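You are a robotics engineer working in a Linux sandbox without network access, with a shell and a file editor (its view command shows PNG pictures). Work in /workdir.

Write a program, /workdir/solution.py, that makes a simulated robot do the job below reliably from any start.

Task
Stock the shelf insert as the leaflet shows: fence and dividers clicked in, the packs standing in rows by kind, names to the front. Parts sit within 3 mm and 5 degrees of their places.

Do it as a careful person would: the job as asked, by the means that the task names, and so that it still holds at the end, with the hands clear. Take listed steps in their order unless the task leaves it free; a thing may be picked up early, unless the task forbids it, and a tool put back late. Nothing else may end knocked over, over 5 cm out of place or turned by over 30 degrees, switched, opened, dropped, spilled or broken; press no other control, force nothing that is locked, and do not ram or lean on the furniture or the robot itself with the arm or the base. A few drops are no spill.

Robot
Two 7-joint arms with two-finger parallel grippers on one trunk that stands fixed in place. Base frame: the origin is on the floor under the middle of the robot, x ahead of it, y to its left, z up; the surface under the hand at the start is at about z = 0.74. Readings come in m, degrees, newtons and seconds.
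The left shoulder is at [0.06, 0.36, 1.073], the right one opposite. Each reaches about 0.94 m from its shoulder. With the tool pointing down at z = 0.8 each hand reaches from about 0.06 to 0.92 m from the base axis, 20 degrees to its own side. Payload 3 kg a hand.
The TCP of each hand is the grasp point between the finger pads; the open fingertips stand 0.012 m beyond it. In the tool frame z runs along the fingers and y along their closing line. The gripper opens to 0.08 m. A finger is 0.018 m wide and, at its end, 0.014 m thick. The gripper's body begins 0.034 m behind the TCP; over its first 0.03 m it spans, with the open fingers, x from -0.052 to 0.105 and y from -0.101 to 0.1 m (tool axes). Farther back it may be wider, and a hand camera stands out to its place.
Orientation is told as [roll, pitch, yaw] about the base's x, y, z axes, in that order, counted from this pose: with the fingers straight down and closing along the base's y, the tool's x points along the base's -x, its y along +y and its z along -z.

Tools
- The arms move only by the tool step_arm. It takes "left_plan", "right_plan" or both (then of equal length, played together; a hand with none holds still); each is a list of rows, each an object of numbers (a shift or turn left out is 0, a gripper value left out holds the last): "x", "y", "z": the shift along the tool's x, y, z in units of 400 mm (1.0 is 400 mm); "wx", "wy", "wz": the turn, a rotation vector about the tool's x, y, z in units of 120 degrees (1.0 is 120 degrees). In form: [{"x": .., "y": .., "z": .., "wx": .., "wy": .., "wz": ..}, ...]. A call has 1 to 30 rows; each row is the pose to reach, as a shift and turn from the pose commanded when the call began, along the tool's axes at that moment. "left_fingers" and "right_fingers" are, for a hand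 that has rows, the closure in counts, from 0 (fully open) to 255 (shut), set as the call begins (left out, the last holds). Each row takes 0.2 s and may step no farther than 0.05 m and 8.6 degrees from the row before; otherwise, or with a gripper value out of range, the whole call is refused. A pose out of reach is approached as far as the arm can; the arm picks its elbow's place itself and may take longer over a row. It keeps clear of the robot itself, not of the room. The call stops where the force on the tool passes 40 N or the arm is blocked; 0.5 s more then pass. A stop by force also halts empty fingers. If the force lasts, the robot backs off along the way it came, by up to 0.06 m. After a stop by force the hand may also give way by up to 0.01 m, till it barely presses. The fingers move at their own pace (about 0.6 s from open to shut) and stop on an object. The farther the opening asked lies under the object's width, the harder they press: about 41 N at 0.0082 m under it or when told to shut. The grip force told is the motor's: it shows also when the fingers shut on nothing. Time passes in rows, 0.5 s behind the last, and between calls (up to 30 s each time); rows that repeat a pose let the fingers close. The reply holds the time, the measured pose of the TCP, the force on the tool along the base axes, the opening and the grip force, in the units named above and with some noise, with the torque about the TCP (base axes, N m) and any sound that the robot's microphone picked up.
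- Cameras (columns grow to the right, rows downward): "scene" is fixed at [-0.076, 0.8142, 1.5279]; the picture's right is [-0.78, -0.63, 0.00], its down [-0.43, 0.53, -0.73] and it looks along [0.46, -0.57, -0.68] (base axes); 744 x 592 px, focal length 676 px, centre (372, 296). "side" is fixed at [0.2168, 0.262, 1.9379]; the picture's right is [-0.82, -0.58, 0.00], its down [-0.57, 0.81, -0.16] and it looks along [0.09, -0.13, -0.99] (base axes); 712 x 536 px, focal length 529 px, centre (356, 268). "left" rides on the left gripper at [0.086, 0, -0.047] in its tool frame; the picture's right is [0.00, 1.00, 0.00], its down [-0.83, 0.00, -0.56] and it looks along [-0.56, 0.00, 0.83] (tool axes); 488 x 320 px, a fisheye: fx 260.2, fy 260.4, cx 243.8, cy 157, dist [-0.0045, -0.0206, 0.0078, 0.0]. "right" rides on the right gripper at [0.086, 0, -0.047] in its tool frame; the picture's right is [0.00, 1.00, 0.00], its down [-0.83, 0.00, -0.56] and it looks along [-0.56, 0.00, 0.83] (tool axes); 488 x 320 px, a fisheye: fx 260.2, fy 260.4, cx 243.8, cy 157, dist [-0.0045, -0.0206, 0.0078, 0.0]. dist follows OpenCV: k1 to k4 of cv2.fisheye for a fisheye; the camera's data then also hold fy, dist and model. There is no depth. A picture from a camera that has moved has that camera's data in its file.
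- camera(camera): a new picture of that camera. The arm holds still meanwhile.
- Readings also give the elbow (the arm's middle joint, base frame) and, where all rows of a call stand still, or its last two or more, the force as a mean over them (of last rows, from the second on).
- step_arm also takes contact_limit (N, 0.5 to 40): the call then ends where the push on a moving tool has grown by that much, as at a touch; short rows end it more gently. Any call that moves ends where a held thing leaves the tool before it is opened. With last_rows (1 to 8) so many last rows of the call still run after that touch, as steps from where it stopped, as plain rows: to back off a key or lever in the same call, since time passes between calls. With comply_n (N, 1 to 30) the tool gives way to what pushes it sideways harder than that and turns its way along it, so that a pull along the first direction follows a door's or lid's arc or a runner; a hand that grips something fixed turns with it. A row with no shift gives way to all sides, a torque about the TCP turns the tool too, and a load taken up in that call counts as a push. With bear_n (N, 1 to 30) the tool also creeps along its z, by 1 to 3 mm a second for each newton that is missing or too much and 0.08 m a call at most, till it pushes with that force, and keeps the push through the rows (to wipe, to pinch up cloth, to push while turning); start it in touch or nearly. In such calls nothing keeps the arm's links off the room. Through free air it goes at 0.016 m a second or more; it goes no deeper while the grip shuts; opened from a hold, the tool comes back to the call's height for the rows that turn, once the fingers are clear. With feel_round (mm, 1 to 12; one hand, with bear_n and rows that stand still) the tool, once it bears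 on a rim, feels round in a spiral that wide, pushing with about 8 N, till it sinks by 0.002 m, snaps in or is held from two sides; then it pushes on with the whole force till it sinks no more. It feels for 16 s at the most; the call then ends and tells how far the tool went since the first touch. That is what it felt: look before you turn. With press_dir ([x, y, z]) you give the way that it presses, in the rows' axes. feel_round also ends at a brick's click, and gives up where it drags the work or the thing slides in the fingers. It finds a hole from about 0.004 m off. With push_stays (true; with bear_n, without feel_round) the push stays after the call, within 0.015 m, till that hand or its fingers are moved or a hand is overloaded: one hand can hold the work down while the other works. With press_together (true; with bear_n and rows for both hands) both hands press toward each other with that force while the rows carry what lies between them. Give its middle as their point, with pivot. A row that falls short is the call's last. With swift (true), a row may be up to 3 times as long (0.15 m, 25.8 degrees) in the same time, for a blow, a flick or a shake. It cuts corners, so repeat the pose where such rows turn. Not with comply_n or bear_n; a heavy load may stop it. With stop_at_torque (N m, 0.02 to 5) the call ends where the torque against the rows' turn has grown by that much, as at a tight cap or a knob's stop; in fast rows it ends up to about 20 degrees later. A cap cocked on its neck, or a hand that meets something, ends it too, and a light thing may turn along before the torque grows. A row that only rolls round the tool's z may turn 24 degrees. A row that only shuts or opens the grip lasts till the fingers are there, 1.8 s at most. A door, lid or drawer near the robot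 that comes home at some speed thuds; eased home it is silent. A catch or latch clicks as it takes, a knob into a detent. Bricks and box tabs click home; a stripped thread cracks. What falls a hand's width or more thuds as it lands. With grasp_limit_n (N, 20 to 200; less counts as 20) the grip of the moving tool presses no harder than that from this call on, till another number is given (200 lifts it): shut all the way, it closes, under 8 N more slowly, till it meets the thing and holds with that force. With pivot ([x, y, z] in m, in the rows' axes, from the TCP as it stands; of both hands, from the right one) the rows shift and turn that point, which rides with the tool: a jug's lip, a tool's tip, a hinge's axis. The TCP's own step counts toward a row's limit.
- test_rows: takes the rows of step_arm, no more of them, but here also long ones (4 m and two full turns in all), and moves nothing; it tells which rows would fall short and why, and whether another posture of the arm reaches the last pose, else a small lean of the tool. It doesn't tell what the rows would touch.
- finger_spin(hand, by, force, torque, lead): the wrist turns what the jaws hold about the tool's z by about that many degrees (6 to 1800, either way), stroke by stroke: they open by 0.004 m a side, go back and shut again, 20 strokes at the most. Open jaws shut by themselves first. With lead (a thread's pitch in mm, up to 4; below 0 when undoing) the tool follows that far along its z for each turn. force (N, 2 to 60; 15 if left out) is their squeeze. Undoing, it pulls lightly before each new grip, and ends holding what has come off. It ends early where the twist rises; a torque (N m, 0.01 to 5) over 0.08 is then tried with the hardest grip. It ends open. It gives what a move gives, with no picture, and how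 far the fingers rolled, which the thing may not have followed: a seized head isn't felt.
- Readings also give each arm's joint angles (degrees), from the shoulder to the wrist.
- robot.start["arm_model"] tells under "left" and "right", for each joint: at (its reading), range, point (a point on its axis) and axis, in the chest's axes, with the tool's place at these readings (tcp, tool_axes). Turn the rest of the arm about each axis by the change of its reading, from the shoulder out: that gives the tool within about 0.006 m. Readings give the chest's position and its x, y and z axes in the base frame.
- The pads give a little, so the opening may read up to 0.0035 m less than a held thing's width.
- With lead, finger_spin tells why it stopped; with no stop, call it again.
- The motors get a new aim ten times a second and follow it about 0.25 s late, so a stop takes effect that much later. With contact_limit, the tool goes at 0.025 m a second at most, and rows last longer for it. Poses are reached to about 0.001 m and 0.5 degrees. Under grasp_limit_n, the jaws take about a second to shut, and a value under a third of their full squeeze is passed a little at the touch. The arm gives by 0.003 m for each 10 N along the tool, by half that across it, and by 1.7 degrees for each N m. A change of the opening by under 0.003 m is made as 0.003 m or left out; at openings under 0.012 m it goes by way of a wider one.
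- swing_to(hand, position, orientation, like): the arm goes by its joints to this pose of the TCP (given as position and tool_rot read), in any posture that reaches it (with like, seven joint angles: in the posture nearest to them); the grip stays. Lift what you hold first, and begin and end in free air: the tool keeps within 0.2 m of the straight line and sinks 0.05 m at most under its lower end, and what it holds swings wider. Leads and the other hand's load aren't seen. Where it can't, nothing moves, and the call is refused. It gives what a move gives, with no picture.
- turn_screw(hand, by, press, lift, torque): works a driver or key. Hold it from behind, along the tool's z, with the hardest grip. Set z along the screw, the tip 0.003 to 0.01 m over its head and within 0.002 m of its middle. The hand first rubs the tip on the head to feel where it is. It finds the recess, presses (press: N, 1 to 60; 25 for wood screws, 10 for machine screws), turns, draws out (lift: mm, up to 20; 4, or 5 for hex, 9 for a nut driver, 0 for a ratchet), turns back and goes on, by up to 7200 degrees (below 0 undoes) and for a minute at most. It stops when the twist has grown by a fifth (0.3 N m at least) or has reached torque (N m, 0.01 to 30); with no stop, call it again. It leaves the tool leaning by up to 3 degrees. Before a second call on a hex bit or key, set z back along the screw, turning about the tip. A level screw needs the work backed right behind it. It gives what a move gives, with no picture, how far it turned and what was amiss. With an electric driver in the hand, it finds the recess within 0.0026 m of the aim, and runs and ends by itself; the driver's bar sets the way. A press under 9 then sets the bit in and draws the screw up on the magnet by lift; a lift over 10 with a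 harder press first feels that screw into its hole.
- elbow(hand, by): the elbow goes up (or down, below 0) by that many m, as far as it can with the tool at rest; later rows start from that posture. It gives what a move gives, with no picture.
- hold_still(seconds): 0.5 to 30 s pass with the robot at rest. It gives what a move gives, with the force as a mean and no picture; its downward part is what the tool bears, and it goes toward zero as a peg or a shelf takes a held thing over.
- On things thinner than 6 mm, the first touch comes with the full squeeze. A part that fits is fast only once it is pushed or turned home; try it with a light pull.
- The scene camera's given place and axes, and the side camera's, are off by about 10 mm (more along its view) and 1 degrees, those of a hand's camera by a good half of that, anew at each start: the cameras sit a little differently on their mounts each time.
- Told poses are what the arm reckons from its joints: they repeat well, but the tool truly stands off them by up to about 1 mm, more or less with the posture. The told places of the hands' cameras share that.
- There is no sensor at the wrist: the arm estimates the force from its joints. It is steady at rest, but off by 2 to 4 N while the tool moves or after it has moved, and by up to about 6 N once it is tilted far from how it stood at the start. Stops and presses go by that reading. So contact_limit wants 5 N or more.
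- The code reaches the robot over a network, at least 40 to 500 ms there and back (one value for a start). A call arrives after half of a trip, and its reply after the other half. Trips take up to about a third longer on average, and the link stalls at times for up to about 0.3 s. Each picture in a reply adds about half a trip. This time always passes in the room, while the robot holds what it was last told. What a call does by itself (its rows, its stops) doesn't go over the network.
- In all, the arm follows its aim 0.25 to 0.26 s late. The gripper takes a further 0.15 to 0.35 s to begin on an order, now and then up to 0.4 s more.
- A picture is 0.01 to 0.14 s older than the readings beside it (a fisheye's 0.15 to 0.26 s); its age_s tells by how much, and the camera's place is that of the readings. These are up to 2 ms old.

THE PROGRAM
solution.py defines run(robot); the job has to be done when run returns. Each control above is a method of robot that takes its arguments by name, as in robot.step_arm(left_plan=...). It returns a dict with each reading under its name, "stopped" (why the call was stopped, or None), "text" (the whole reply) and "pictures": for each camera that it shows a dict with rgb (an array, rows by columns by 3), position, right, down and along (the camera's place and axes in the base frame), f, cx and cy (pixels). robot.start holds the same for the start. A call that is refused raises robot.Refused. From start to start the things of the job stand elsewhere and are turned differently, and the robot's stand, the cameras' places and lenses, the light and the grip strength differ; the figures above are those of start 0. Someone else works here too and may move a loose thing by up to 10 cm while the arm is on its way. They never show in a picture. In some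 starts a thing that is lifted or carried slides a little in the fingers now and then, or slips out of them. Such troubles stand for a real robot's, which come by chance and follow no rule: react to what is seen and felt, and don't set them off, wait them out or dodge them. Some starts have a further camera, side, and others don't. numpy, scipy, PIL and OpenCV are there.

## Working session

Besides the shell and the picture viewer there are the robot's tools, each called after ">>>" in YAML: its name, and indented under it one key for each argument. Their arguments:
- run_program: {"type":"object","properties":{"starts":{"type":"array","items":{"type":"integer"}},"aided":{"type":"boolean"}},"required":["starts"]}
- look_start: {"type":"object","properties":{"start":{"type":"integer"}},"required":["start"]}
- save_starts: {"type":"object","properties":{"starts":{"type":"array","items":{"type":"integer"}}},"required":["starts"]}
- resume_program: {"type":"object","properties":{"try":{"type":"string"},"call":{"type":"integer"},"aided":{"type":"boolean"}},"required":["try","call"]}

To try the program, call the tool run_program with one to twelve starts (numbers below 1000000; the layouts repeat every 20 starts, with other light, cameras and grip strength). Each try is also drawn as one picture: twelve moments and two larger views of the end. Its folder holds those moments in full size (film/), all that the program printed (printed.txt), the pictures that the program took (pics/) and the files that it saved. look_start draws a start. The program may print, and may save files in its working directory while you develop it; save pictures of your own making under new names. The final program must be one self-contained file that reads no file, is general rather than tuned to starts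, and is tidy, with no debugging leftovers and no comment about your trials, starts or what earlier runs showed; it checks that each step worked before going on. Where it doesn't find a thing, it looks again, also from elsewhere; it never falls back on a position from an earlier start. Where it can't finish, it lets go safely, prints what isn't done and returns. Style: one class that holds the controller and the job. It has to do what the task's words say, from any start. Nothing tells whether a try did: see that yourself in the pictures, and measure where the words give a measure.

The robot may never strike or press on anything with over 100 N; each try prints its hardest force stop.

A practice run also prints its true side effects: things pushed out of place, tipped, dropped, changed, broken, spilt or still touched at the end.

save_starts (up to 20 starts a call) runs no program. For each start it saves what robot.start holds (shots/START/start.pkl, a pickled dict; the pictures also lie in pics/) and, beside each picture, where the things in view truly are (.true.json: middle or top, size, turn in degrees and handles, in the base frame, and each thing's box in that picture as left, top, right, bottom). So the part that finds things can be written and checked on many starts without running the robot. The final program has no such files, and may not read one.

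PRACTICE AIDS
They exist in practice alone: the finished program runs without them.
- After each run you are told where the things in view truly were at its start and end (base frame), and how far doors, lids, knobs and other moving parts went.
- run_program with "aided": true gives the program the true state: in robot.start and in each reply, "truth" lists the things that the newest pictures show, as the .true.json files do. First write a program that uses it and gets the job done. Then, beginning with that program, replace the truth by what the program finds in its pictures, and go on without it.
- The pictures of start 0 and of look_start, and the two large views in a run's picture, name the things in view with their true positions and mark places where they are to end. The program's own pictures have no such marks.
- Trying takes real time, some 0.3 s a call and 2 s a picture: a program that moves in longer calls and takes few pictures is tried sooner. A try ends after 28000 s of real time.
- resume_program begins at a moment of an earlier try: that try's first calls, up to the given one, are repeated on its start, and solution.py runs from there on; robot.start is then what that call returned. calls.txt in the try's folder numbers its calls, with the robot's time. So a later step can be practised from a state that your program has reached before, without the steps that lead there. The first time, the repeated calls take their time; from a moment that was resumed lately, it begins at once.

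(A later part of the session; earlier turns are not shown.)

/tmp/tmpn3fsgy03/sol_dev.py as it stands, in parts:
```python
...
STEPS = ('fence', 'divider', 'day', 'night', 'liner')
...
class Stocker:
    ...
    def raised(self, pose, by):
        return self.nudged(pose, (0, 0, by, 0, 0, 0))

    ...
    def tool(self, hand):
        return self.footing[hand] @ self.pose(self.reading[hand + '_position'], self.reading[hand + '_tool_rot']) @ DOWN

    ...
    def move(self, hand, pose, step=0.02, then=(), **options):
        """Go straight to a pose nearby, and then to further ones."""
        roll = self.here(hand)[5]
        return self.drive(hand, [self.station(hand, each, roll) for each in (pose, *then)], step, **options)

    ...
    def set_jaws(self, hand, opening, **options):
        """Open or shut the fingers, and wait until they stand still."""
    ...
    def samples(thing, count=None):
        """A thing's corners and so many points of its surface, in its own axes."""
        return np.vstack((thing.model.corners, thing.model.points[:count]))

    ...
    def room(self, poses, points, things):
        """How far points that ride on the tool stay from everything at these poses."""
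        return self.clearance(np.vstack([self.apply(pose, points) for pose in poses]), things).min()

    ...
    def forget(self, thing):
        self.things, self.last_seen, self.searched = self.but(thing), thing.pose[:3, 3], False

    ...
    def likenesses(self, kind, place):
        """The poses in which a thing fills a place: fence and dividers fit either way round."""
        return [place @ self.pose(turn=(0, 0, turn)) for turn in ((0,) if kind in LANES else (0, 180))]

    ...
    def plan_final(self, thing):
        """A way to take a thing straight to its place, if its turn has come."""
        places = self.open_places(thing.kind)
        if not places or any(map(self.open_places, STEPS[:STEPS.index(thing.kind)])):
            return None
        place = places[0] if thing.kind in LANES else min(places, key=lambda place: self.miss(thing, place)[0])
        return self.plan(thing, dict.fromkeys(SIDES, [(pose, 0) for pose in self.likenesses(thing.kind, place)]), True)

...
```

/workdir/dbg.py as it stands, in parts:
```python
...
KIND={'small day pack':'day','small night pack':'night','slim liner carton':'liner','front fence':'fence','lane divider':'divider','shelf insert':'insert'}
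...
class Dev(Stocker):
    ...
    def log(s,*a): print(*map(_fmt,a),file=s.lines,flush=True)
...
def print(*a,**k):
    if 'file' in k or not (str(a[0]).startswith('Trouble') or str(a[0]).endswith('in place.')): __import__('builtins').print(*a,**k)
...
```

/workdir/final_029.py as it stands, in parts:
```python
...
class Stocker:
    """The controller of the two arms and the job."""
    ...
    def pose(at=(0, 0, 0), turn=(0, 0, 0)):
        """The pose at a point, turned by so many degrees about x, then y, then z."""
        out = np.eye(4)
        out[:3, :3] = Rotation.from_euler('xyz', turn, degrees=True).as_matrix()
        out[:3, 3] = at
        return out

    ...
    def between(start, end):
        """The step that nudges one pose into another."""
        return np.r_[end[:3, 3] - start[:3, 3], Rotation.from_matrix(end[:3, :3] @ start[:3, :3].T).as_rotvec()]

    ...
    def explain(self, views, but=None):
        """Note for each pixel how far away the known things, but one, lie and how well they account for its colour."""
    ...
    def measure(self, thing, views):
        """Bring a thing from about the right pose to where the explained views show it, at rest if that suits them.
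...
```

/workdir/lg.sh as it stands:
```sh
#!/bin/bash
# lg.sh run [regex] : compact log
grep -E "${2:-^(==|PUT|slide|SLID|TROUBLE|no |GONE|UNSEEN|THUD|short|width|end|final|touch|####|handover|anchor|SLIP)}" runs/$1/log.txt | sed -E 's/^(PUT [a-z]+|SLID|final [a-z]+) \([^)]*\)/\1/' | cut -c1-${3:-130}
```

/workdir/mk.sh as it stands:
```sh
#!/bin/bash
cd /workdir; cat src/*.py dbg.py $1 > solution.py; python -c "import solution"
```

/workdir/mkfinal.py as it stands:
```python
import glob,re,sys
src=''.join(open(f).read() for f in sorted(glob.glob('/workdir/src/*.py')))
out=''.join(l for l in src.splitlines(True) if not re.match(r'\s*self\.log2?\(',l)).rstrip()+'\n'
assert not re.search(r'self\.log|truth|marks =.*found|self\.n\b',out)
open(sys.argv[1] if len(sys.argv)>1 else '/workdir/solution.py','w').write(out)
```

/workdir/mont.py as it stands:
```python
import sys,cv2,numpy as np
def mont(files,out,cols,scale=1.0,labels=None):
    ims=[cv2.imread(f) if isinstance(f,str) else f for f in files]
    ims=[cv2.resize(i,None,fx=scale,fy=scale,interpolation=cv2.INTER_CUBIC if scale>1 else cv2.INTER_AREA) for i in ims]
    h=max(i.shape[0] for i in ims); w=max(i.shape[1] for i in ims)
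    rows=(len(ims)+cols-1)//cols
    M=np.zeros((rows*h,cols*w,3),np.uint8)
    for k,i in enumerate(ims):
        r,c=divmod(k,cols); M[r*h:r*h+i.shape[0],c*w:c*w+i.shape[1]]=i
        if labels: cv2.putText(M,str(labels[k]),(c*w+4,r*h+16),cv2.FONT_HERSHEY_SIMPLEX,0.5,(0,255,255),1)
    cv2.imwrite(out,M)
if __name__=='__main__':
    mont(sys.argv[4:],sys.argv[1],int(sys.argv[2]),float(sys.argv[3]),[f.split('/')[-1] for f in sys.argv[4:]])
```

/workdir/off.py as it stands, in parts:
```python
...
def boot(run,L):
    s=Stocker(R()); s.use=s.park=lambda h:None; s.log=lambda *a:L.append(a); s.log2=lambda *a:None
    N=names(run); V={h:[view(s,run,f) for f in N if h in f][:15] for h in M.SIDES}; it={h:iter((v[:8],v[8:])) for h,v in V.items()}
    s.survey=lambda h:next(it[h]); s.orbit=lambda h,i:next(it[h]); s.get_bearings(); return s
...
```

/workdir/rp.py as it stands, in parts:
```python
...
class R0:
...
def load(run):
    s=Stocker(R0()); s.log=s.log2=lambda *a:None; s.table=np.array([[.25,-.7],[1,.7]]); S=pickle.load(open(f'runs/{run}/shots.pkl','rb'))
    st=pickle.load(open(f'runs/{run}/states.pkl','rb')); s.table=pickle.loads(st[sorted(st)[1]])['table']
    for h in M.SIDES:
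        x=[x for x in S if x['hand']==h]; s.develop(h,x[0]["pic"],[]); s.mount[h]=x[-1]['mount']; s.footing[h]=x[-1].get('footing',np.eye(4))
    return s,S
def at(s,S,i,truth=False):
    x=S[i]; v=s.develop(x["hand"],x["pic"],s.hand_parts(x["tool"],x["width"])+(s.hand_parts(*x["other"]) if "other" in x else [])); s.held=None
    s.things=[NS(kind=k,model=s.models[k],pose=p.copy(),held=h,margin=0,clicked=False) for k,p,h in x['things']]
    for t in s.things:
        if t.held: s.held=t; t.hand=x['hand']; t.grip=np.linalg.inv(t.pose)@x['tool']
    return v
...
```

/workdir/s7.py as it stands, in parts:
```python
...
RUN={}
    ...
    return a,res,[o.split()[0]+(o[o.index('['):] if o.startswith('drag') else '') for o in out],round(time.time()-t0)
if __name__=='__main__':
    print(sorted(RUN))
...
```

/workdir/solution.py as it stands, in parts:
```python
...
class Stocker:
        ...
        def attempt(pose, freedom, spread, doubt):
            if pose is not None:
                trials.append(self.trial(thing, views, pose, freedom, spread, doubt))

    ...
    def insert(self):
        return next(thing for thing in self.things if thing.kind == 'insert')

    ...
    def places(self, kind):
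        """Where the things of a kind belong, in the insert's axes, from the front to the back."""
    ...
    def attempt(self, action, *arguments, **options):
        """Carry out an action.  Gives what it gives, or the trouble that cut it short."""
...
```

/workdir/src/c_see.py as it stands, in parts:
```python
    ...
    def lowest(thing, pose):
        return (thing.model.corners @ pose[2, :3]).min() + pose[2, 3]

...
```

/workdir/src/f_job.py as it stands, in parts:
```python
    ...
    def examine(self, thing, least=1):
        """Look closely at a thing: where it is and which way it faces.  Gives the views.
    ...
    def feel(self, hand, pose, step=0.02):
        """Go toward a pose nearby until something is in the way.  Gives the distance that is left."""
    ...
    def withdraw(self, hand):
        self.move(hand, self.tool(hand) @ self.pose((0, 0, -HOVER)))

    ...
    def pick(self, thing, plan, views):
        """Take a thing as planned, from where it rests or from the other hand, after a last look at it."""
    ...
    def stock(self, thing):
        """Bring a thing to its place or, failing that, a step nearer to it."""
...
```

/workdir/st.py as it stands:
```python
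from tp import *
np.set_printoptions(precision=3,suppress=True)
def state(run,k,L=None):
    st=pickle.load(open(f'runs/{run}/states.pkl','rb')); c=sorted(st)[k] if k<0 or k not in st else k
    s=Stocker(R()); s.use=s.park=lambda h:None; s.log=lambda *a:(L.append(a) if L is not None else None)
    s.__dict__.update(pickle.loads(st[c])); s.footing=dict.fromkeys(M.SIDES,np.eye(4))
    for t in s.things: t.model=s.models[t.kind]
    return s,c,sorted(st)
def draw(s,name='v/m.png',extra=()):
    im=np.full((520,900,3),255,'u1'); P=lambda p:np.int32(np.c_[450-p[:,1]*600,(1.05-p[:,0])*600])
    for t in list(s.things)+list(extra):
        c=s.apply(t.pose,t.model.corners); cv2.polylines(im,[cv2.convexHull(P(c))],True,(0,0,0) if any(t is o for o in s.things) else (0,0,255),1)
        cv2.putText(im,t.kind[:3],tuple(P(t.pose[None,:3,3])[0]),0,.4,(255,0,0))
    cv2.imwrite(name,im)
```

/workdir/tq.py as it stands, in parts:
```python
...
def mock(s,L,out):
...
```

```bash
cd /workdir; cat > o4.py <<'E'
from rp import *
import importlib.util
sp=importlib.util.spec_from_file_location('old','final_029.py'); O=importlib.util.module_from_spec(sp); sp.loader.exec_module(O)
np.set_printoptions(precision=1,suppress=True)
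n=0
for run in sorted(glob.glob('runs/02[2-7]*/shots.pkl'),reverse=True):
    run=run.split('/')[1]
    try: s,S=load(run)
    except Exception as e: continue
    o=O.Stocker(R0()); o.mount,o.footing,o.table,o.balance=s.mount,s.footing,s.table,s.balance
    for i in range(31,len(S)):
        x=S[i]; eye=np.array(x['pic']['position']); al=np.array(x['pic']['along'])
        for j,(k,p,h) in enumerate(x['things']):
            d=p[:3,3]-eye
            if k in M.STEPS and not h and (p[2,2]<.99 or k in M.BLADES and i<60 and i%3==0) and d@al/np.linalg.norm(d)>.995:
                v=at(s,S,i); V=[v]; t=s.things[j]; o.things=s.things
                s.explain(V,t); s.random=np.random.default_rng(1); a=s.measure(t,V); t.pose=p.copy(); o.random=np.random.default_rng(1); b=o.measure(t,V); n+=1
                e=s.between(a.pose,b.pose)
                if np.linalg.norm(e[:3])>.003 or np.linalg.norm(e[3:])>.1 or a.sure!=b.sure or a.seen!=b.seen:
                    tr=[q for q in x['truth'] if KIND[q['name']]==k]; q=min(tr,key=lambda q:np.linalg.norm(q['centre']-p[:3,3])) if tr else None
                    print(run,i,k,'new',q and (a.pose[:3,3]-q['centre'])*1000,a.sure,a.seen,round(a.mark,2),'old',q and (b.pose[:3,3]-q['centre'])*1000,b.sure,b.seen,round(b.mark,2),'tilt',q and q['tilt'],round(np.degrees(np.arccos(a.pose[2,2]))),round(np.degrees(np.arccos(b.pose[2,2]))),flush=True)
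    print(run,n,flush=True)
E
(OMP_NUM_THREADS=1 timeout 420 python o4.py > o4.txt 2>&1 &) ; ./mk.sh xj.py
```

```text
(no output)
```

>>> run_program:
  starts: [1054]
  aided: true

```text
start 1054: the program ran to its end; ended at 1672 s after 924 calls; force stops 0; side effects: none; picture: runs/031_start1054/film.png
truly, at the start (base frame, m): small day pack middle [0.333, 0.248, 0.779], turned -174.0 degrees; slim liner carton middle [0.605, 0.293, 0.774], turned 0.0 degrees; small night pack middle [0.37, 0.397, 0.779], turned 21.0 degrees; small day pack middle [0.461, 0.293, 0.779], turned 166.0 degrees; slim liner carton middle [0.349, 0.579, 0.774], turned -140.0 degrees; small day pack middle [0.613, 0.42, 0.779], turned 20.0 degrees; small night pack middle [0.345, -0.284, 0.779], turned -176.0 degrees; small day pack middle [0.479, -0.283, 0.779], turned -172.0 degrees; slim liner carton middle [0.626, -0.396, 0.774], turned -13.0 degrees; small day pack middle [0.487, -0.371, 0.779], turned -10.0 degrees; small night pack middle [0.34, -0.457, 0.779], turned 168.0 degrees; slim liner carton middle [0.489, -0.507, 0.774], turned -154.0 degrees; front fence middle [0.595, -0.08, 0.758], turned -89.0 degrees; lane divider middle [0.503, 0.205, 0.766], turned -91.0 degrees; lane divider middle [0.469, -0.212, 0.766], turned -91.0 degrees; shelf insert leaflet middle [0.751, -0.068, 0.873], turned -87.0 degrees
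truly, at the end (base frame, m): small day pack middle [0.369, 0.115, 0.793], turned -90.0 degrees; slim liner carton middle [0.475, -0.114, 0.788], turned -90.0 degrees; small night pack middle [0.518, 0.0, 0.793], turned -90.0 degrees; small day pack middle [0.409, 0.116, 0.793], turned -89.0 degrees; slim liner carton middle [0.527, -0.114, 0.788], turned -90.0 degrees; small day pack middle [0.452, 0.114, 0.793], turned -90.0 degrees; small night pack middle [0.384, 0.0, 0.793], turned -89.0 degrees; small day pack middle [0.49, 0.115, 0.793], turned -89.0 degrees; slim liner carton middle [0.373, -0.114, 0.788], turned -90.0 degrees; small day pack middle [0.532, 0.114, 0.793], turned -89.0 degrees; small night pack middle [0.45, -0.001, 0.793], turned -90.0 degrees; slim liner carton middle [0.425, -0.114, 0.788], turned -90.0 degrees; front fence middle [0.343, 0.0, 0.766], turned -90.0 degrees; lane divider middle [0.453, 0.057, 0.774], turned -90.0 degrees; lane divider middle [0.453, -0.057, 0.774], turned -90.0 degrees
```

```bash
cd /workdir; python mkfinal.py; awk 'length>120' solution.py; python -c "import solution"; cat o4.txt | cut -c1-200; ./lg.sh 031_start1054 "divider|Trouble|FORCE|THUD|SHORT|^end" 170 | head -50; ls -la --time-style=full-iso runs/031_start1054 | head; uptime
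```

```text
027_start2039 1
027_start2038 2
027_start2037 3
027_start2036 4
027_start2035 5
027_start2034 45
027_start2033 46
027_start2032 47
027_start2030 81
027_start2027 93
027_start2025 94
027_start2022 99
026_start5026 105
026_start5021 123
026_start5019 134
026_start5018 178
026_start5017 185
026_start5016 191
026_start5015 232
026_start5014 269
026_start5013 291
026_start5012 314
026_start1007 315
026_start1002 316
024_start328 327
024_start326 330
024_start325 339
024_start323 352
024_start320 381
024_start319 386
024_start318 393
024_start317 394
024_start316 397
024_start313 422
024_start312 441
024_start309 448
023_start215 449
023_start214 450
023_start211 472
023_start210 495
023_start208 517
023_start207 524
023_start206 528
023_start205 558
023_start204 579
023_start203 593
023_start202 608
023_start201 619
022_start139 625
022_start138 630
022_start137 645
022_start136 646
022_start135 647
022_start134 648
022_start132 650
022_start129 666
022_start127 667
022_start126 668
022_start123 669
022_start121 670
== divider [0.504 0.205 0.766] 241.9 pic 48
examine divider (0.81 0.85 1 0.24 True 0) inf err[0.9 0 0 0.2]
examine divider (0.81 0.85 1 0.45 True 0) inf err[0.4 0.3 0 0.3]
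PUT divider [0 0] err[1 0 0 0] TRUE[-1 -0 0 -90 0]
== divider [0.468 -0.212 0.766] 339.6 pic 66
examine divider (0.63 0.74 0.78 0.25 True 0) inf err[-1.5 1.4 0 -0.2]
examine divider (0.65 0.77 0.83 0.47 True 0) inf err[-2.6 0.7 0 -0.3]
PUT divider [0 0] err[1 -0 0 -0] TRUE[-1 -0 0 -90 0]
end 1672 213 136.7
total 100792
drwxr-xr-x   4 agent agent      4096 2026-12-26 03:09:10.545578798 +0000 .
drwxr-xr-x 165 agent agent      4096 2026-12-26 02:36:18.017495600 +0000 ..
-rw-r--r--   1 agent agent     19380 1970-01-01 00:00:00.000000000 +0000 calls.txt
drwxr-xr-x   2 agent agent      4096 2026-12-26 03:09:10.457578794 +0000 film
-rw-r--r--   1 agent agent   1418281 1970-01-01 00:00:00.000000000 +0000 film.png
-rw-r--r--   1 agent agent     14948 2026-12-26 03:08:27.937577001 +0000 log.txt
drwxr-xr-x   2 agent agent     20480 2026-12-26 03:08:05.288696292 +0000 pics
-rw-r--r--   1 agent agent         0 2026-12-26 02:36:18.509630238 +0000 printed.txt
-rw-r--r--   1 agent agent 101020910 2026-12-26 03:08:28.001577003 +0000 shots.pkl
 03:09:36 up 21:26,  0 users,  load average: 0.04, 0.07, 0.16
```

```bash
cd /workdir; cp solution.py final_032.py; sed -n 100,132p runs/030_start1054/calls.txt | tr '\n' ';'; cat > xk.py <<'E'
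def experiment(s):
    s.__dict__.update(pickle.load(open('/workdir/runs/030_start1054/boot.pkl','rb')))
    for t in s.things: t.model=s.models[t.kind]
    f=[t for t in s.things if t.kind=='fence'][0]; f.pose=s.insert.pose@s.places('fence')[0]; f.clicked=True
    d=max([t for t in s.things if t.kind=='divider'],key=lambda t:t.pose[1,3]); d.pose=s.pose((.504,.1772,.74535),(97.4,0,1))
    s.attempt(s.recover)
    for k in range(3):
        r=s.attempt(s.stock,d); s.log('result',r,d.clicked)
        if d.clicked or d not in s.things: break
        if isinstance(r,Exception): s.attempt(s.recover)
E
sed -i 's/d not in s.things/all(t is not d for t in s.things)/' xk.py; ./mk.sh xk.py
```

```text
100 181.2 s step_arm;101 182.8 s step_arm;102 184.3 s step_arm;103 184.6 s test_rows;104 189.7 s step_arm;105 190.0 s test_rows;106 194.5 s step_arm;107 194.8 s camera;108 195.1 s test_rows;109 197.9 s step_arm;110 198.1 s camera;111 198.5 s test_rows;112 200.7 s step_arm;113 200.9 s camera;114 201.3 s test_rows;115 204.2 s step_arm;116 204.4 s camera;117 204.8 s test_rows;118 207.0 s step_arm;119 207.2 s camera;120 207.6 s test_rows;121 209.1 s step_arm;122 209.3 s camera;123 209.7 s test_rows;124 212.7 s step_arm;125 212.9 s camera;126 213.2 s test_rows;127 218.0 s step_arm;128 220.0 s swing_to;129 220.3 s test_rows;130 224.8 s step_arm;131 225.0 s camera;132 225.4 s test_rows;
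```

>>> resume_program:
  try: "030_start1054"
  call: 102
  aided: true

```text
start 1054: the program ran to its end; ended at 215 s after 19 calls; force stops 0; side effects: none; picture: runs/032_start1054/film.png
truly, at the start (base frame, m): small day pack middle [0.333, 0.248, 0.779], turned -174.0 degrees; slim liner carton middle [0.605, 0.293, 0.774], turned 0.0 degrees; small night pack middle [0.37, 0.397, 0.779], turned 21.0 degrees; small day pack middle [0.461, 0.293, 0.779], turned 166.0 degrees; slim liner carton middle [0.349, 0.579, 0.774], turned -140.0 degrees; small day pack middle [0.613, 0.42, 0.779], turned 20.0 degrees; small night pack middle [0.345, -0.284, 0.779], turned -176.0 degrees; small day pack middle [0.479, -0.283, 0.779], turned -172.0 degrees; slim liner carton middle [0.626, -0.396, 0.774], turned -13.0 degrees; small day pack middle [0.487, -0.371, 0.779], turned -10.0 degrees; small night pack middle [0.34, -0.457, 0.779], turned 168.0 degrees; slim liner carton middle [0.489, -0.507, 0.774], turned -154.0 degrees; front fence middle [0.595, -0.08, 0.758], turned -89.0 degrees; lane divider middle [0.503, 0.205, 0.766], turned -91.0 degrees; lane divider middle [0.469, -0.212, 0.766], turned -91.0 degrees; shelf insert leaflet middle [0.751, -0.068, 0.873], turned -87.0 degrees
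truly, at the end (base frame, m): small day pack middle [0.333, 0.248, 0.779], turned -174.0 degrees; slim liner carton middle [0.605, 0.293, 0.774], turned 0.0 degrees; small night pack middle [0.37, 0.397, 0.779], turned 21.0 degrees; small day pack middle [0.461, 0.293, 0.779], turned 166.0 degrees; slim liner carton middle [0.349, 0.579, 0.774], turned -140.0 degrees; small day pack middle [0.613, 0.42, 0.779], turned 20.0 degrees; small night pack middle [0.345, -0.284, 0.779], turned -176.0 degrees; small day pack middle [0.479, -0.283, 0.779], turned -172.0 degrees; slim liner carton middle [0.626, -0.396, 0.774], turned -13.0 degrees; small day pack middle [0.487, -0.371, 0.779], turned -10.0 degrees; small night pack middle [0.34, -0.457, 0.779], turned 168.0 degrees; slim liner carton middle [0.489, -0.507, 0.774], turned -154.0 degrees; front fence middle [0.343, 0.0, 0.766], turned -90.0 degrees; lane divider middle [0.502, 0.183, 0.766], turned -88.0 degrees; lane divider middle [0.469, -0.212, 0.766], turned -91.0 degrees; shelf insert middle [0.435, 0.0, 0.761], turned -90.0 degrees
```

```bash
cd /workdir; cp final_032.py solution.py; d=$(ls -dt runs/* | head -1); echo $d; cut -c1-200 $d/log.txt
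```

```text
runs/032_start1054
/workdir/runs/032_start1054
== divider [0.504 0.177 0.745] 192.2 pic 0
UNSEEN divider [0.504 0.177 0.745] 0.2602 0.2694
examine divider (0.69 0.72 1 0.22 True 0) inf err[0.9 0.4 0 0.3]
examine divider (0.69 0.72 1 0.42 True 0) inf err[0.6 0.5 0 0.3]
plan left -0.27 0 0.004 0.011 [0 0 0.027] [0 0 -1] [(0 0 -1) (0.454 0.057 0.801)]
hover (0.74 0.77 1 0.57 True 0) err[0.5 0.5 0 0.3] [-0.1 -0 0 0 0 0]
took 0.0034
SLIP divider [0.503 0.206 0.859] from [0.504 0.205 0.766]
TROUBLE the divider slipped out of the fingers 214.5 pic 3

result the divider slipped out of the fingers False
end 214.5 3 2.277
```

```bash
cd /workdir; tail -4 runs/032_start1054/calls.txt; ./mk.sh xk.py
```

```text
118 210.4 s step_arm
119 211.9 s step_arm
120 213.1 s step_arm
121 214.5 s step_arm
```

>>> resume_program:
  try: "032_start1054"
  call: 121
  aided: true

```text
start 1054: the program ran to its end; ended at 228 s after 8 calls; force stops 0; side effects: none; picture: runs/033_start1054/film.png
truly, at the start (base frame, m): small day pack middle [0.333, 0.248, 0.779], turned -174.0 degrees; slim liner carton middle [0.605, 0.293, 0.774], turned 0.0 degrees; small night pack middle [0.37, 0.397, 0.779], turned 21.0 degrees; small day pack middle [0.461, 0.293, 0.779], turned 166.0 degrees; slim liner carton middle [0.349, 0.579, 0.774], turned -140.0 degrees; small day pack middle [0.613, 0.42, 0.779], turned 20.0 degrees; small night pack middle [0.345, -0.284, 0.779], turned -176.0 degrees; small day pack middle [0.479, -0.283, 0.779], turned -172.0 degrees; slim liner carton middle [0.626, -0.396, 0.774], turned -13.0 degrees; small day pack middle [0.487, -0.371, 0.779], turned -10.0 degrees; small night pack middle [0.34, -0.457, 0.779],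 turned 168.0 degrees; slim liner carton middle [0.489, -0.507, 0.774], turned -154.0 degrees; front fence middle [0.595, -0.08, 0.758], turned -89.0 degrees; lane divider middle [0.503, 0.205, 0.766], turned -91.0 degrees; lane divider middle [0.469, -0.212, 0.766], turned -91.0 degrees; shelf insert leaflet middle [0.751, -0.068, 0.873], turned -87.0 degrees
truly, at the end (base frame, m): small day pack middle [0.333, 0.248, 0.779], turned -174.0 degrees; slim liner carton middle [0.605, 0.293, 0.774], turned 0.0 degrees; small night pack middle [0.37, 0.397, 0.779], turned 21.0 degrees; small day pack middle [0.461, 0.293, 0.779], turned 166.0 degrees; slim liner carton middle [0.349, 0.579, 0.774], turned -140.0 degrees; small day pack middle [0.613, 0.42, 0.779], turned 20.0 degrees; small night pack middle [0.345, -0.284, 0.779], turned -176.0 degrees; small day pack middle [0.479, -0.283, 0.779], turned -172.0 degrees; slim liner carton middle [0.626, -0.396, 0.774], turned -13.0 degrees; small day pack middle [0.487, -0.371, 0.779], turned -10.0 degrees; small night pack middle [0.34, -0.457, 0.779], turned 168.0 degrees; slim liner carton middle [0.489, -0.507, 0.774], turned -154.0 degrees; front fence middle [0.343, 0.0, 0.766], turned -90.0 degrees; lane divider middle [0.462, 0.091, 0.794], turned -91.0 degrees; lane divider middle [0.469, -0.212, 0.766], turned -91.0 degrees; shelf insert middle [0.435, 0.0, 0.761], turned -90.0 degrees
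```

```bash
cd /workdir; cp final_032.py solution.py; d=$(ls -dt runs/* | head -1); echo $d; cut -c1-200 $d/log.txt
```

```text
runs/033_start1054
/workdir/runs/033_start1054
== divider [0.504 0.177 0.745] 223.7 pic 0
UNSEEN divider [0.504 0.177 0.745] 2.026e-05 0.2598
GONE divider [0.504 0.177 0.745] (-0.98 0.01 -0.02 0.03 False 0)
TROUBLE something is not where it was 227.6 pic 1

result something is not where it was False
end 227.6 1 0.958
```

```bash
cd /workdir; python - <<'E'
import glob
N=sorted((f.split('/')[-1][:-4] for f in glob.glob('runs/030_start1054/pics/*.png') if 'left' in f or 'right' in f),key=lambda f:int(f.split('_')[0]))[2:]
L=[l.split() for l in open('runs/030_start1054/calls.txt')]; C=[l for l in L if l[-1]=='camera']
for n,c in zip(N,C):
    if 175<=int(n[:3])<=215: print(n,c)
E
sed -n 160,185p runs/030_start1054/calls.txt | tr '\n' ';'
cat > xk.py <<'E'
def experiment(s):
    s.__dict__.update(pickle.load(open('/workdir/runs/030_start1054/boot.pkl','rb')))
    for t in s.things: t.model=s.models[t.kind]
    f=[t for t in s.things if t.kind=='fence'][0]; f.pose=s.insert.pose@s.places('fence')[0]; f.clicked=True
    ds=sorted([t for t in s.things if t.kind=='divider'],key=lambda t:t.pose[1,3]); s.forget(ds[1]); ds[0].tries=5
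    s.setbacks=1; r=RuntimeError(); t0=s.reading['time']
    while s.reading['time']<t0+260 and not any(t.clicked and t.kind=='divider' for t in s.things):
        r=s.attempt(s.recover if isinstance(r,Exception) else s.advance)
E
./mk.sh xk.py
```

```text
175_right ['149', '243.3', 's', 'camera']
182_left ['155', '254.4', 's', 'camera']
185_left ['158', '257.4', 's', 'camera']
188_left ['161', '263.4', 's', 'camera']
201_left ['172', '280.8', 's', 'camera']
204_left ['175', '285.1', 's', 'camera']
207_left ['178', '289.5', 's', 'camera']
214_right ['184', '302.1', 's', 'camera']
160 263.1 s step_arm;161 263.4 s camera;162 265.2 s step_arm;163 267.6 s step_arm;164 269.2 s step_arm;165 270.3 s step_arm;166 271.8 s step_arm;167 273.4 s step_arm;168 273.6 s test_rows;169 277.0 s step_arm;170 277.2 s test_rows;171 280.6 s step_arm;172 280.8 s camera;173 281.2 s test_rows;174 284.9 s step_arm;175 285.1 s camera;176 285.5 s test_rows;177 289.3 s step_arm;178 289.5 s camera;179 291.8 s test_rows;180 296.9 s step_arm;181 298.1 s step_arm;182 298.4 s test_rows;183 301.9 s step_arm;184 302.1 s camera;185 302.7 s test_rows;
```

>>> resume_program:
  try: "030_start1054"
  call: 169
  aided: true

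```text
start 1054: the program ran to its end; ended at 343 s after 40 calls; force stops 0; side effects: none; picture: runs/034_start1054/film.png
truly, at the start (base frame, m): small day pack middle [0.333, 0.248, 0.779], turned -174.0 degrees; slim liner carton middle [0.605, 0.293, 0.774], turned 0.0 degrees; small night pack middle [0.37, 0.397, 0.779], turned 21.0 degrees; small day pack middle [0.461, 0.293, 0.779], turned 166.0 degrees; slim liner carton middle [0.349, 0.579, 0.774], turned -140.0 degrees; small day pack middle [0.613, 0.42, 0.779], turned 20.0 degrees; small night pack middle [0.345, -0.284, 0.779], turned -176.0 degrees; small day pack middle [0.479, -0.283, 0.779], turned -172.0 degrees; slim liner carton middle [0.626, -0.396, 0.774], turned -13.0 degrees; small day pack middle [0.487, -0.371, 0.779], turned -10.0 degrees; small night pack middle [0.34, -0.457, 0.779], turned 168.0 degrees; slim liner carton middle [0.489, -0.507, 0.774], turned -154.0 degrees; front fence middle [0.595, -0.08, 0.758], turned -89.0 degrees; lane divider middle [0.503, 0.205, 0.766], turned -91.0 degrees; lane divider middle [0.469, -0.212, 0.766], turned -91.0 degrees; shelf insert leaflet middle [0.751, -0.068, 0.873], turned -87.0 degrees
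truly, at the end (base frame, m): small day pack middle [0.333, 0.248, 0.779], turned -174.0 degrees; slim liner carton middle [0.605, 0.293, 0.774], turned 0.0 degrees; small night pack middle [0.37, 0.397, 0.779], turned 21.0 degrees; small day pack middle [0.461, 0.293, 0.779], turned 166.0 degrees; slim liner carton middle [0.349, 0.579, 0.774], turned -140.0 degrees; small day pack middle [0.613, 0.42, 0.779], turned 20.0 degrees; small night pack middle [0.345, -0.284, 0.779], turned -176.0 degrees; small day pack middle [0.479, -0.283, 0.779], turned -172.0 degrees; slim liner carton middle [0.626, -0.396, 0.774], turned -13.0 degrees; small day pack middle [0.487, -0.371, 0.779], turned -10.0 degrees; small night pack middle [0.34, -0.457, 0.779], turned 168.0 degrees; slim liner carton middle [0.489, -0.507, 0.774], turned -154.0 degrees; front fence middle [0.343, 0.0, 0.766], turned -90.0 degrees; lane divider middle [0.453, 0.057, 0.774], turned -90.0 degrees; lane divider middle [0.469, -0.212, 0.766], turned -91.0 degrees; shelf insert middle [0.435, 0.0, 0.761], turned -90.0 degrees
```

```bash
cd /workdir; cp final_032.py solution.py; d=$(ls -dt runs/* | head -1); echo $d; cut -c1-200 $d/log.txt | head -70
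```

```text
runs/034_start1054
/workdir/runs/034_start1054
call 4
 guess divider True True [0.447 0.089 0.776] (0.79 0.88 0.54 0.61 True 0) 0.5
call 13
== divider [0.447 0.089 0.776] 294.8 pic 3
examine divider (0.82 0.9 0.83 0.24 True 0) inf err[0.8 0.5 0 -0.1]
examine divider (0.85 0.91 0.91 0.46 True 0) inf err[0.5 0.5 0 -0]
examine divider (0.86 0.92 0.92 0.57 True 0) inf err[0.4 0.6 0 0.1]
plan left -0.21 0 0.004 0.016 [0 0 0.022] [0 0 -1] [(0 0 -1) (0.454 0.057 0.796)]
hover (0.87 0.93 0.93 0.72 True 0) err[0.1 1 0 0.2] [-0.2 -0 0 0 -0 0]
took 0.0034
watch 1 0.9
touch 0 0 0.0009 (-1.3 -0.3 0.1) err[0.9 0.5 -0.1 0.3]
press (-0.9 0.2 1.3) True -0.0004
PUT divider (0.87 0.93 0.93 0.72 True 0) [0 0] err[1 0 0 0] TRUE[-1 -0 0 -90 0]
end 343.4 8 7.983
```

```bash
cd /workdir; cat > xk.py <<'E'
def experiment(s):
    s.__dict__.update(pickle.load(open('/workdir/runs/030_start1054/boot.pkl','rb')))
    for t in s.things: t.model=s.models[t.kind]
    f=[t for t in s.things if t.kind=='fence'][0]; f.pose=s.insert.pose@s.places('fence')[0]; f.clicked=True
    ds=sorted([t for t in s.things if t.kind=='divider'],key=lambda t:t.pose[1,3]); d=ds[1]; d.pose=s.pose((.504,.1772,.74535),(97.4,0,1)); ds[0].tries=5
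    s.attempt(s.recover); r=s.attempt(s.stock,d); t0=s.reading['time']
    while s.reading['time']<t0+260 and not any(t.clicked and t.kind=='divider' for t in s.things):
        r=s.attempt(s.recover if isinstance(r,Exception) else s.advance)
E
./mk.sh xk.py
```

```text
(no output)
```

>>> resume_program:
  try: "030_start1054"
  call: 102
  aided: true

```text
start 1054: the program ran to its end; ended at 232 s after 28 calls; force stops 0; side effects: none; picture: runs/035_start1054/film.png
truly, at the start (base frame, m): small day pack middle [0.333, 0.248, 0.779], turned -174.0 degrees; slim liner carton middle [0.605, 0.293, 0.774], turned 0.0 degrees; small night pack middle [0.37, 0.397, 0.779], turned 21.0 degrees; small day pack middle [0.461, 0.293, 0.779], turned 166.0 degrees; slim liner carton middle [0.349, 0.579, 0.774], turned -140.0 degrees; small day pack middle [0.613, 0.42, 0.779], turned 20.0 degrees; small night pack middle [0.345, -0.284, 0.779], turned -176.0 degrees; small day pack middle [0.479, -0.283, 0.779], turned -172.0 degrees; slim liner carton middle [0.626, -0.396, 0.774], turned -13.0 degrees; small day pack middle [0.487, -0.371, 0.779], turned -10.0 degrees; small night pack middle [0.34, -0.457, 0.779], turned 168.0 degrees; slim liner carton middle [0.489, -0.507, 0.774], turned -154.0 degrees; front fence middle [0.595, -0.08, 0.758], turned -89.0 degrees; lane divider middle [0.503, 0.205, 0.766], turned -91.0 degrees; lane divider middle [0.469, -0.212, 0.766], turned -91.0 degrees; shelf insert leaflet middle [0.751, -0.068, 0.873], turned -87.0 degrees
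truly, at the end (base frame, m): small day pack middle [0.333, 0.248, 0.779], turned -174.0 degrees; slim liner carton middle [0.605, 0.293, 0.774], turned 0.0 degrees; small night pack middle [0.37, 0.397, 0.779], turned 21.0 degrees; small day pack middle [0.461, 0.293, 0.779], turned 166.0 degrees; slim liner carton middle [0.349, 0.579, 0.774], turned -140.0 degrees; small day pack middle [0.613, 0.42, 0.779], turned 20.0 degrees; small night pack middle [0.345, -0.284, 0.779], turned -176.0 degrees; small day pack middle [0.479, -0.283, 0.779], turned -172.0 degrees; slim liner carton middle [0.626, -0.396, 0.774], turned -13.0 degrees; small day pack middle [0.487, -0.371, 0.779], turned -10.0 degrees; small night pack middle [0.34, -0.457, 0.779], turned 168.0 degrees; slim liner carton middle [0.489, -0.507, 0.774], turned -154.0 degrees; front fence middle [0.343, 0.0, 0.766], turned -90.0 degrees; lane divider middle [0.453, 0.057, 0.774], turned -90.0 degrees; lane divider middle [0.469, -0.212, 0.766], turned -91.0 degrees; shelf insert middle [0.435, 0.0, 0.761], turned -90.0 degrees
```

```bash
cd /workdir; cp final_032.py solution.py; d=$(ls -dt runs/* | head -1); echo $d; cut -c1-200 $d/log.txt | head -70
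```

```text
runs/035_start1054
/workdir/runs/035_start1054
== divider [0.504 0.177 0.745] 192.2 pic 0
UNSEEN divider [0.504 0.177 0.745] 0.2627 0.2694
examine divider (0.69 0.73 0.99 0.22 True 0) inf err[1 0.4 0 0.3]
examine divider (0.7 0.73 1 0.42 True 0) inf err[0.6 0.5 0 0.3]
plan left -0.27 0 0.004 0.011 [0 0 0.027] [0 0 -1] [(0 0 -1) (0.454 0.057 0.801)]
hover (0.76 0.78 1 0.57 True 0) err[0.4 0.6 0 0.4] [-0.2 0 0 0 0 0.1]
took 0.0034
watch 1 0.7
touch 0 0 0.0013 (-1.9 2 2.4) err[0.7 0.9 0.3 0.1]
press (-1.7 1.8 -0.1) True 0.0001
PUT divider (0.76 0.78 1 0.57 True 0) [0 0] err[1 0 0 0] TRUE[-1 -0 0 -90 0]
end 231.9 4 2.339
```

```bash
cd /workdir; cat > xk.py <<'E'
def experiment(s):
    s.__dict__.update(pickle.load(open('/workdir/runs/030_start1054/boot.pkl','rb')))
    for t in s.things: t.model=s.models[t.kind]
    f=[t for t in s.things if t.kind=='fence'][0]; f.pose=s.insert.pose@s.places('fence')[0]; f.clicked=True
    ds=sorted([t for t in s.things if t.kind=='divider'],key=lambda t:t.pose[1,3]); d=ds[1]; ds[0].tries=5
    s.attempt(s.recover)
    def lean():
        v=s.examine(d); p=s.plan_final(d); s.pick(d,p,v)
        g=s.pose((.503,.1875,.768),(26,0,1)); g=min(s.likenesses('divider',g),key=lambda q:np.linalg.norm(s.between(q,d.pose)[3:]))
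        pose=g@d.grip.pose; s.move(p.hand,s.raised(s.tool(p.hand),.015),.005); s.move(p.hand,s.raised(pose,.012),.005); s.feel(p.hand,pose,.003)
        s.held=None; s.set_jaws(p.hand,.014); s.withdraw(p.hand); s.forget(d); raise RuntimeError('leaned')
    r=s.attempt(lean); t0=s.reading['time']
    while s.reading['time']<t0+260 and not any(t.clicked and t.kind=='divider' for t in s.things):
        r=s.attempt(s.recover if isinstance(r,Exception) else s.advance)
        s.log('TRUTH',[(t['centre'],t['tilt']) for t in s.fresh if 'divider' in t['name']])
E
./mk.sh xk.py
```

```text
(no output)
```

>>> resume_program:
  try: "030_start1054"
  call: 102
  aided: true

```text
start 1054: the program ran to its end; ended at 378 s after 116 calls; force stops 0; side effects: none; picture: runs/036_start1054/film.png
truly, at the start (base frame, m): small day pack middle [0.333, 0.248, 0.779], turned -174.0 degrees; slim liner carton middle [0.605, 0.293, 0.774], turned 0.0 degrees; small night pack middle [0.37, 0.397, 0.779], turned 21.0 degrees; small day pack middle [0.461, 0.293, 0.779], turned 166.0 degrees; slim liner carton middle [0.349, 0.579, 0.774], turned -140.0 degrees; small day pack middle [0.613, 0.42, 0.779], turned 20.0 degrees; small night pack middle [0.345, -0.284, 0.779], turned -176.0 degrees; small day pack middle [0.479, -0.283, 0.779], turned -172.0 degrees; slim liner carton middle [0.626, -0.396, 0.774], turned -13.0 degrees; small day pack middle [0.487, -0.371, 0.779], turned -10.0 degrees; small night pack middle [0.34, -0.457, 0.779], turned 168.0 degrees; slim liner carton middle [0.489, -0.507, 0.774], turned -154.0 degrees; front fence middle [0.595, -0.08, 0.758], turned -89.0 degrees; lane divider middle [0.503, 0.205, 0.766], turned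 -91.0 degrees; lane divider middle [0.469, -0.212, 0.766], turned -91.0 degrees; shelf insert leaflet middle [0.751, -0.068, 0.873], turned -87.0 degrees
truly, at the end (base frame, m): small day pack middle [0.333, 0.248, 0.779], turned -174.0 degrees; slim liner carton middle [0.605, 0.293, 0.774], turned 0.0 degrees; small night pack middle [0.37, 0.397, 0.779], turned 21.0 degrees; small day pack middle [0.461, 0.293, 0.779], turned 166.0 degrees; slim liner carton middle [0.349, 0.579, 0.774], turned -140.0 degrees; small day pack middle [0.613, 0.42, 0.779], turned 20.0 degrees; small night pack middle [0.345, -0.284, 0.779], turned -176.0 degrees; small day pack middle [0.479, -0.283, 0.779], turned -172.0 degrees; slim liner carton middle [0.626, -0.396, 0.774], turned -13.0 degrees; small day pack middle [0.487, -0.371, 0.779], turned -10.0 degrees; small night pack middle [0.34, -0.457, 0.779], turned 168.0 degrees; slim liner carton middle [0.489, -0.507, 0.774], turned -154.0 degrees; front fence middle [0.343, 0.0, 0.766], turned -90.0 degrees; lane divider middle [0.453, 0.057, 0.774], turned -90.0 degrees; lane divider middle [0.469, -0.212, 0.766], turned -91.0 degrees; shelf insert middle [0.435, 0.0, 0.761], turned -90.0 degrees
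```

```bash
cd /workdir; cp final_032.py solution.py; d=$(ls -dt runs/* | head -1); echo $d; cut -c1-200 $d/log.txt | head -70
```

```text
runs/036_start1054
/workdir/runs/036_start1054
examine divider (0.82 0.86 0.91 0.23 True 0) inf err[1 0.1 0 0.2]
examine divider (0.79 0.84 1 0.45 True 0) inf err[0.6 0.4 0 0.3]
plan left -0.27 0 0.004 0.011 [0 0 0.027] [0 0 -1] [(0 0 -1) (0.454 0.057 0.801)]
hover (0.82 0.85 1 0.6 True 0) err[0.6 0.5 0 0.4] [-0.1 0 0 0 0 0]
took 0.0034
TROUBLE leaned 221.9 pic 3

TRUTH (((0.503 0.184 0.766) 30) ((0.469 -0.212 0.766) 0))
call 27
anchor 14 1 0.95 [-0.04 -0.09 -0.04] err[-0.2 0.3 0 -0]
 guess divider True True [0.503 0.184 0.764] (0.85 0.89 0.42 1.1 True 0) 0.47
TRUTH (((0.503 0.184 0.766) 30) ((0.469 -0.212 0.766) 0))
call 84
== divider [0.503 0.184 0.764] 306.2 pic 20
examine divider (0.9 0.93 0.66 0.38 True 0) inf err[-0.1 0.1 -2 0.1]tilt30
examine divider (0.9 0.93 0.53 0.57 True 0) inf err[0.2 0 -2.4 0]tilt30
examine divider (0.9 0.93 0.58 0.85 True 0) inf err[0 0 -2.4 0.1]tilt30
examine divider (0.9 0.93 0.6 1.13 True 0) inf err[0.2 0 -2.4 0]tilt30
plan left 1.53 0 0.004 0.011 [0 0 0.027] [-0 0.21 -0.98] [(0 0 -1) (0.454 0.057 0.801)]
hover (0.89 0.92 0.52 1.38 True 0) err[0.1 0.1 -2.1 0.1]tilt30 [-0.1 0.1 0.4 -0 -0.2 0.1]
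took 0.0034
watch 1 0.5
touch 0 0 -0.0004 (-1.9 -1.5 1.9) err[0.4 1 -1.4 0.1]tilt1
press (-4.6 0.8 4.2) True -0.0016
PUT divider (0.89 0.92 0.52 1.38 True 0) [0 0] err[1 -0 0 -0] TRUE[-1 -0 0 -90 0]
TRUTH (((0.453 0.057 0.774) 0) ((0.469 -0.212 0.766) 0))
end 378.4 26 20.66
```

```bash
cd /workdir; cat > s13.py <<'E'
from s7 import *
def lean(a):
    n,kind,seed=a; L=[]; s,c,cs=state(RUN[n],1,L); rng=np.random.default_rng(seed+n*100)
    for k in M.STEPS[:M.STEPS.index(kind)]:
        for t,p in zip([t for t in s.things if t.kind==k],s.places(k)): t.pose=s.insert.pose@p; t.clicked=k in M.BLADES
    ts=[t for t in s.things if t.kind==kind]; t=ts[rng.integers(len(ts))]; p0=t.pose; I=s.insert.pose[:3,3]
    if kind=='divider': side=np.sign(p0[1,3]-I[1]); head=0; roll=side*rng.uniform(12,55); step=np.array((0,-side*.001,0))
    else: head=90; roll=-rng.uniform(12,60); step=np.array((-.001,0,0))
    if rng.random()<.25: roll=180-roll if False else roll+180
    p=s.pose(p0[:3,3]-step*40,(roll,0,head+rng.normal()*2)); p[2,3]+=.74-s.lowest(t,p)
    pts=s.samples(t,800)
    for _ in range(200):
        if s.room([s.raised(p,.002)],pts,[s.insert])<0: break
        p[:3,3]+=step
    t.pose=p; out=[]; mock(s,L,out); t0=time.time(); res='FAIL'
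    for k in range(6):
        try: s.stock(t)
        except RuntimeError as e: out.append(str(e)); break
        if t.pose[2,2]>.99: res='ok'; break
    return a,round(roll),res,[o.split()[0]+(o[o.index('['):] if o.startswith('drag') else '') for o in out],round(time.time()-t0)
if __name__=='__main__':
    jobs=[(n,k,0) for k in ('divider','fence') for n in sorted(RUN)]
    with Pool(2) as p:
        for r in p.imap(lean,jobs): print(*r,flush=True)
E
OMP_NUM_THREADS=1 timeout 150 python s13.py
```

```text
(0, 'divider', 0) 204 FAIL ['aside', 'aside', 'aside', 'aside', 'there'] 32
(1, 'divider', 0) 38 ok [] 0
(2, 'divider', 0) 221 FAIL ['aside', 'aside', 'aside', 'aside', 'there'] 26
(3, 'divider', 0) 36 ok [] 0
(4, 'divider', 0) -38 ok [] 0
(5, 'divider', 0) -49 ok [] 0
(6, 'divider', 0) -12 ok [] 0
(7, 'divider', 0) 23 ok [] 0
(8, 'divider', 0) -13 ok [] 0
(9, 'divider', 0) 14 ok [] 0
(10, 'divider', 0) 38 ok [] 0
(11, 'divider', 0) 22 ok [] 0
(12, 'divider', 0) 16 ok [] 0
(13, 'divider', 0) 16 ok [] 0
(14, 'divider', 0) 125 ok ['aside', 'handover'] 8
(15, 'divider', 0) -16 ok [] 0
(16, 'divider', 0) 55 FAIL ['aside', 'aside', 'aside', 'aside', 'there'] 24
(17, 'divider', 0) 43 ok [] 0
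(18, 'divider', 0) 33 ok [] 0
(19, 'divider', 0) -40 ok [] 0
(0, 'fence', 0) -43 FAIL ['aside', 'aside', 'there'] 19
(1, 'fence', 0) -52 FAIL ['aside', 'aside', 'aside', 'aside', 'aside', 'there'] 29
(2, 'fence', 0) -43 FAIL ['aside', 'aside', 'aside', 'aside', 'there'] 31
(3, 'fence', 0) -44 FAIL ['aside', 'aside', 'aside', 'aside', 'aside', 'there'] 40
(4, 'fence', 0) -22 ok ['drag[ 0.4   0.69 -0.  ]', 'aside'] 11
(5, 'fence', 0) -39 ok ['drag[ 4.5  -7.79 -0.  ]'] 13
(6, 'fence', 0) 158 FAIL ['aside', 'aside', 'aside', 'aside', 'aside', 'there'] 28
```

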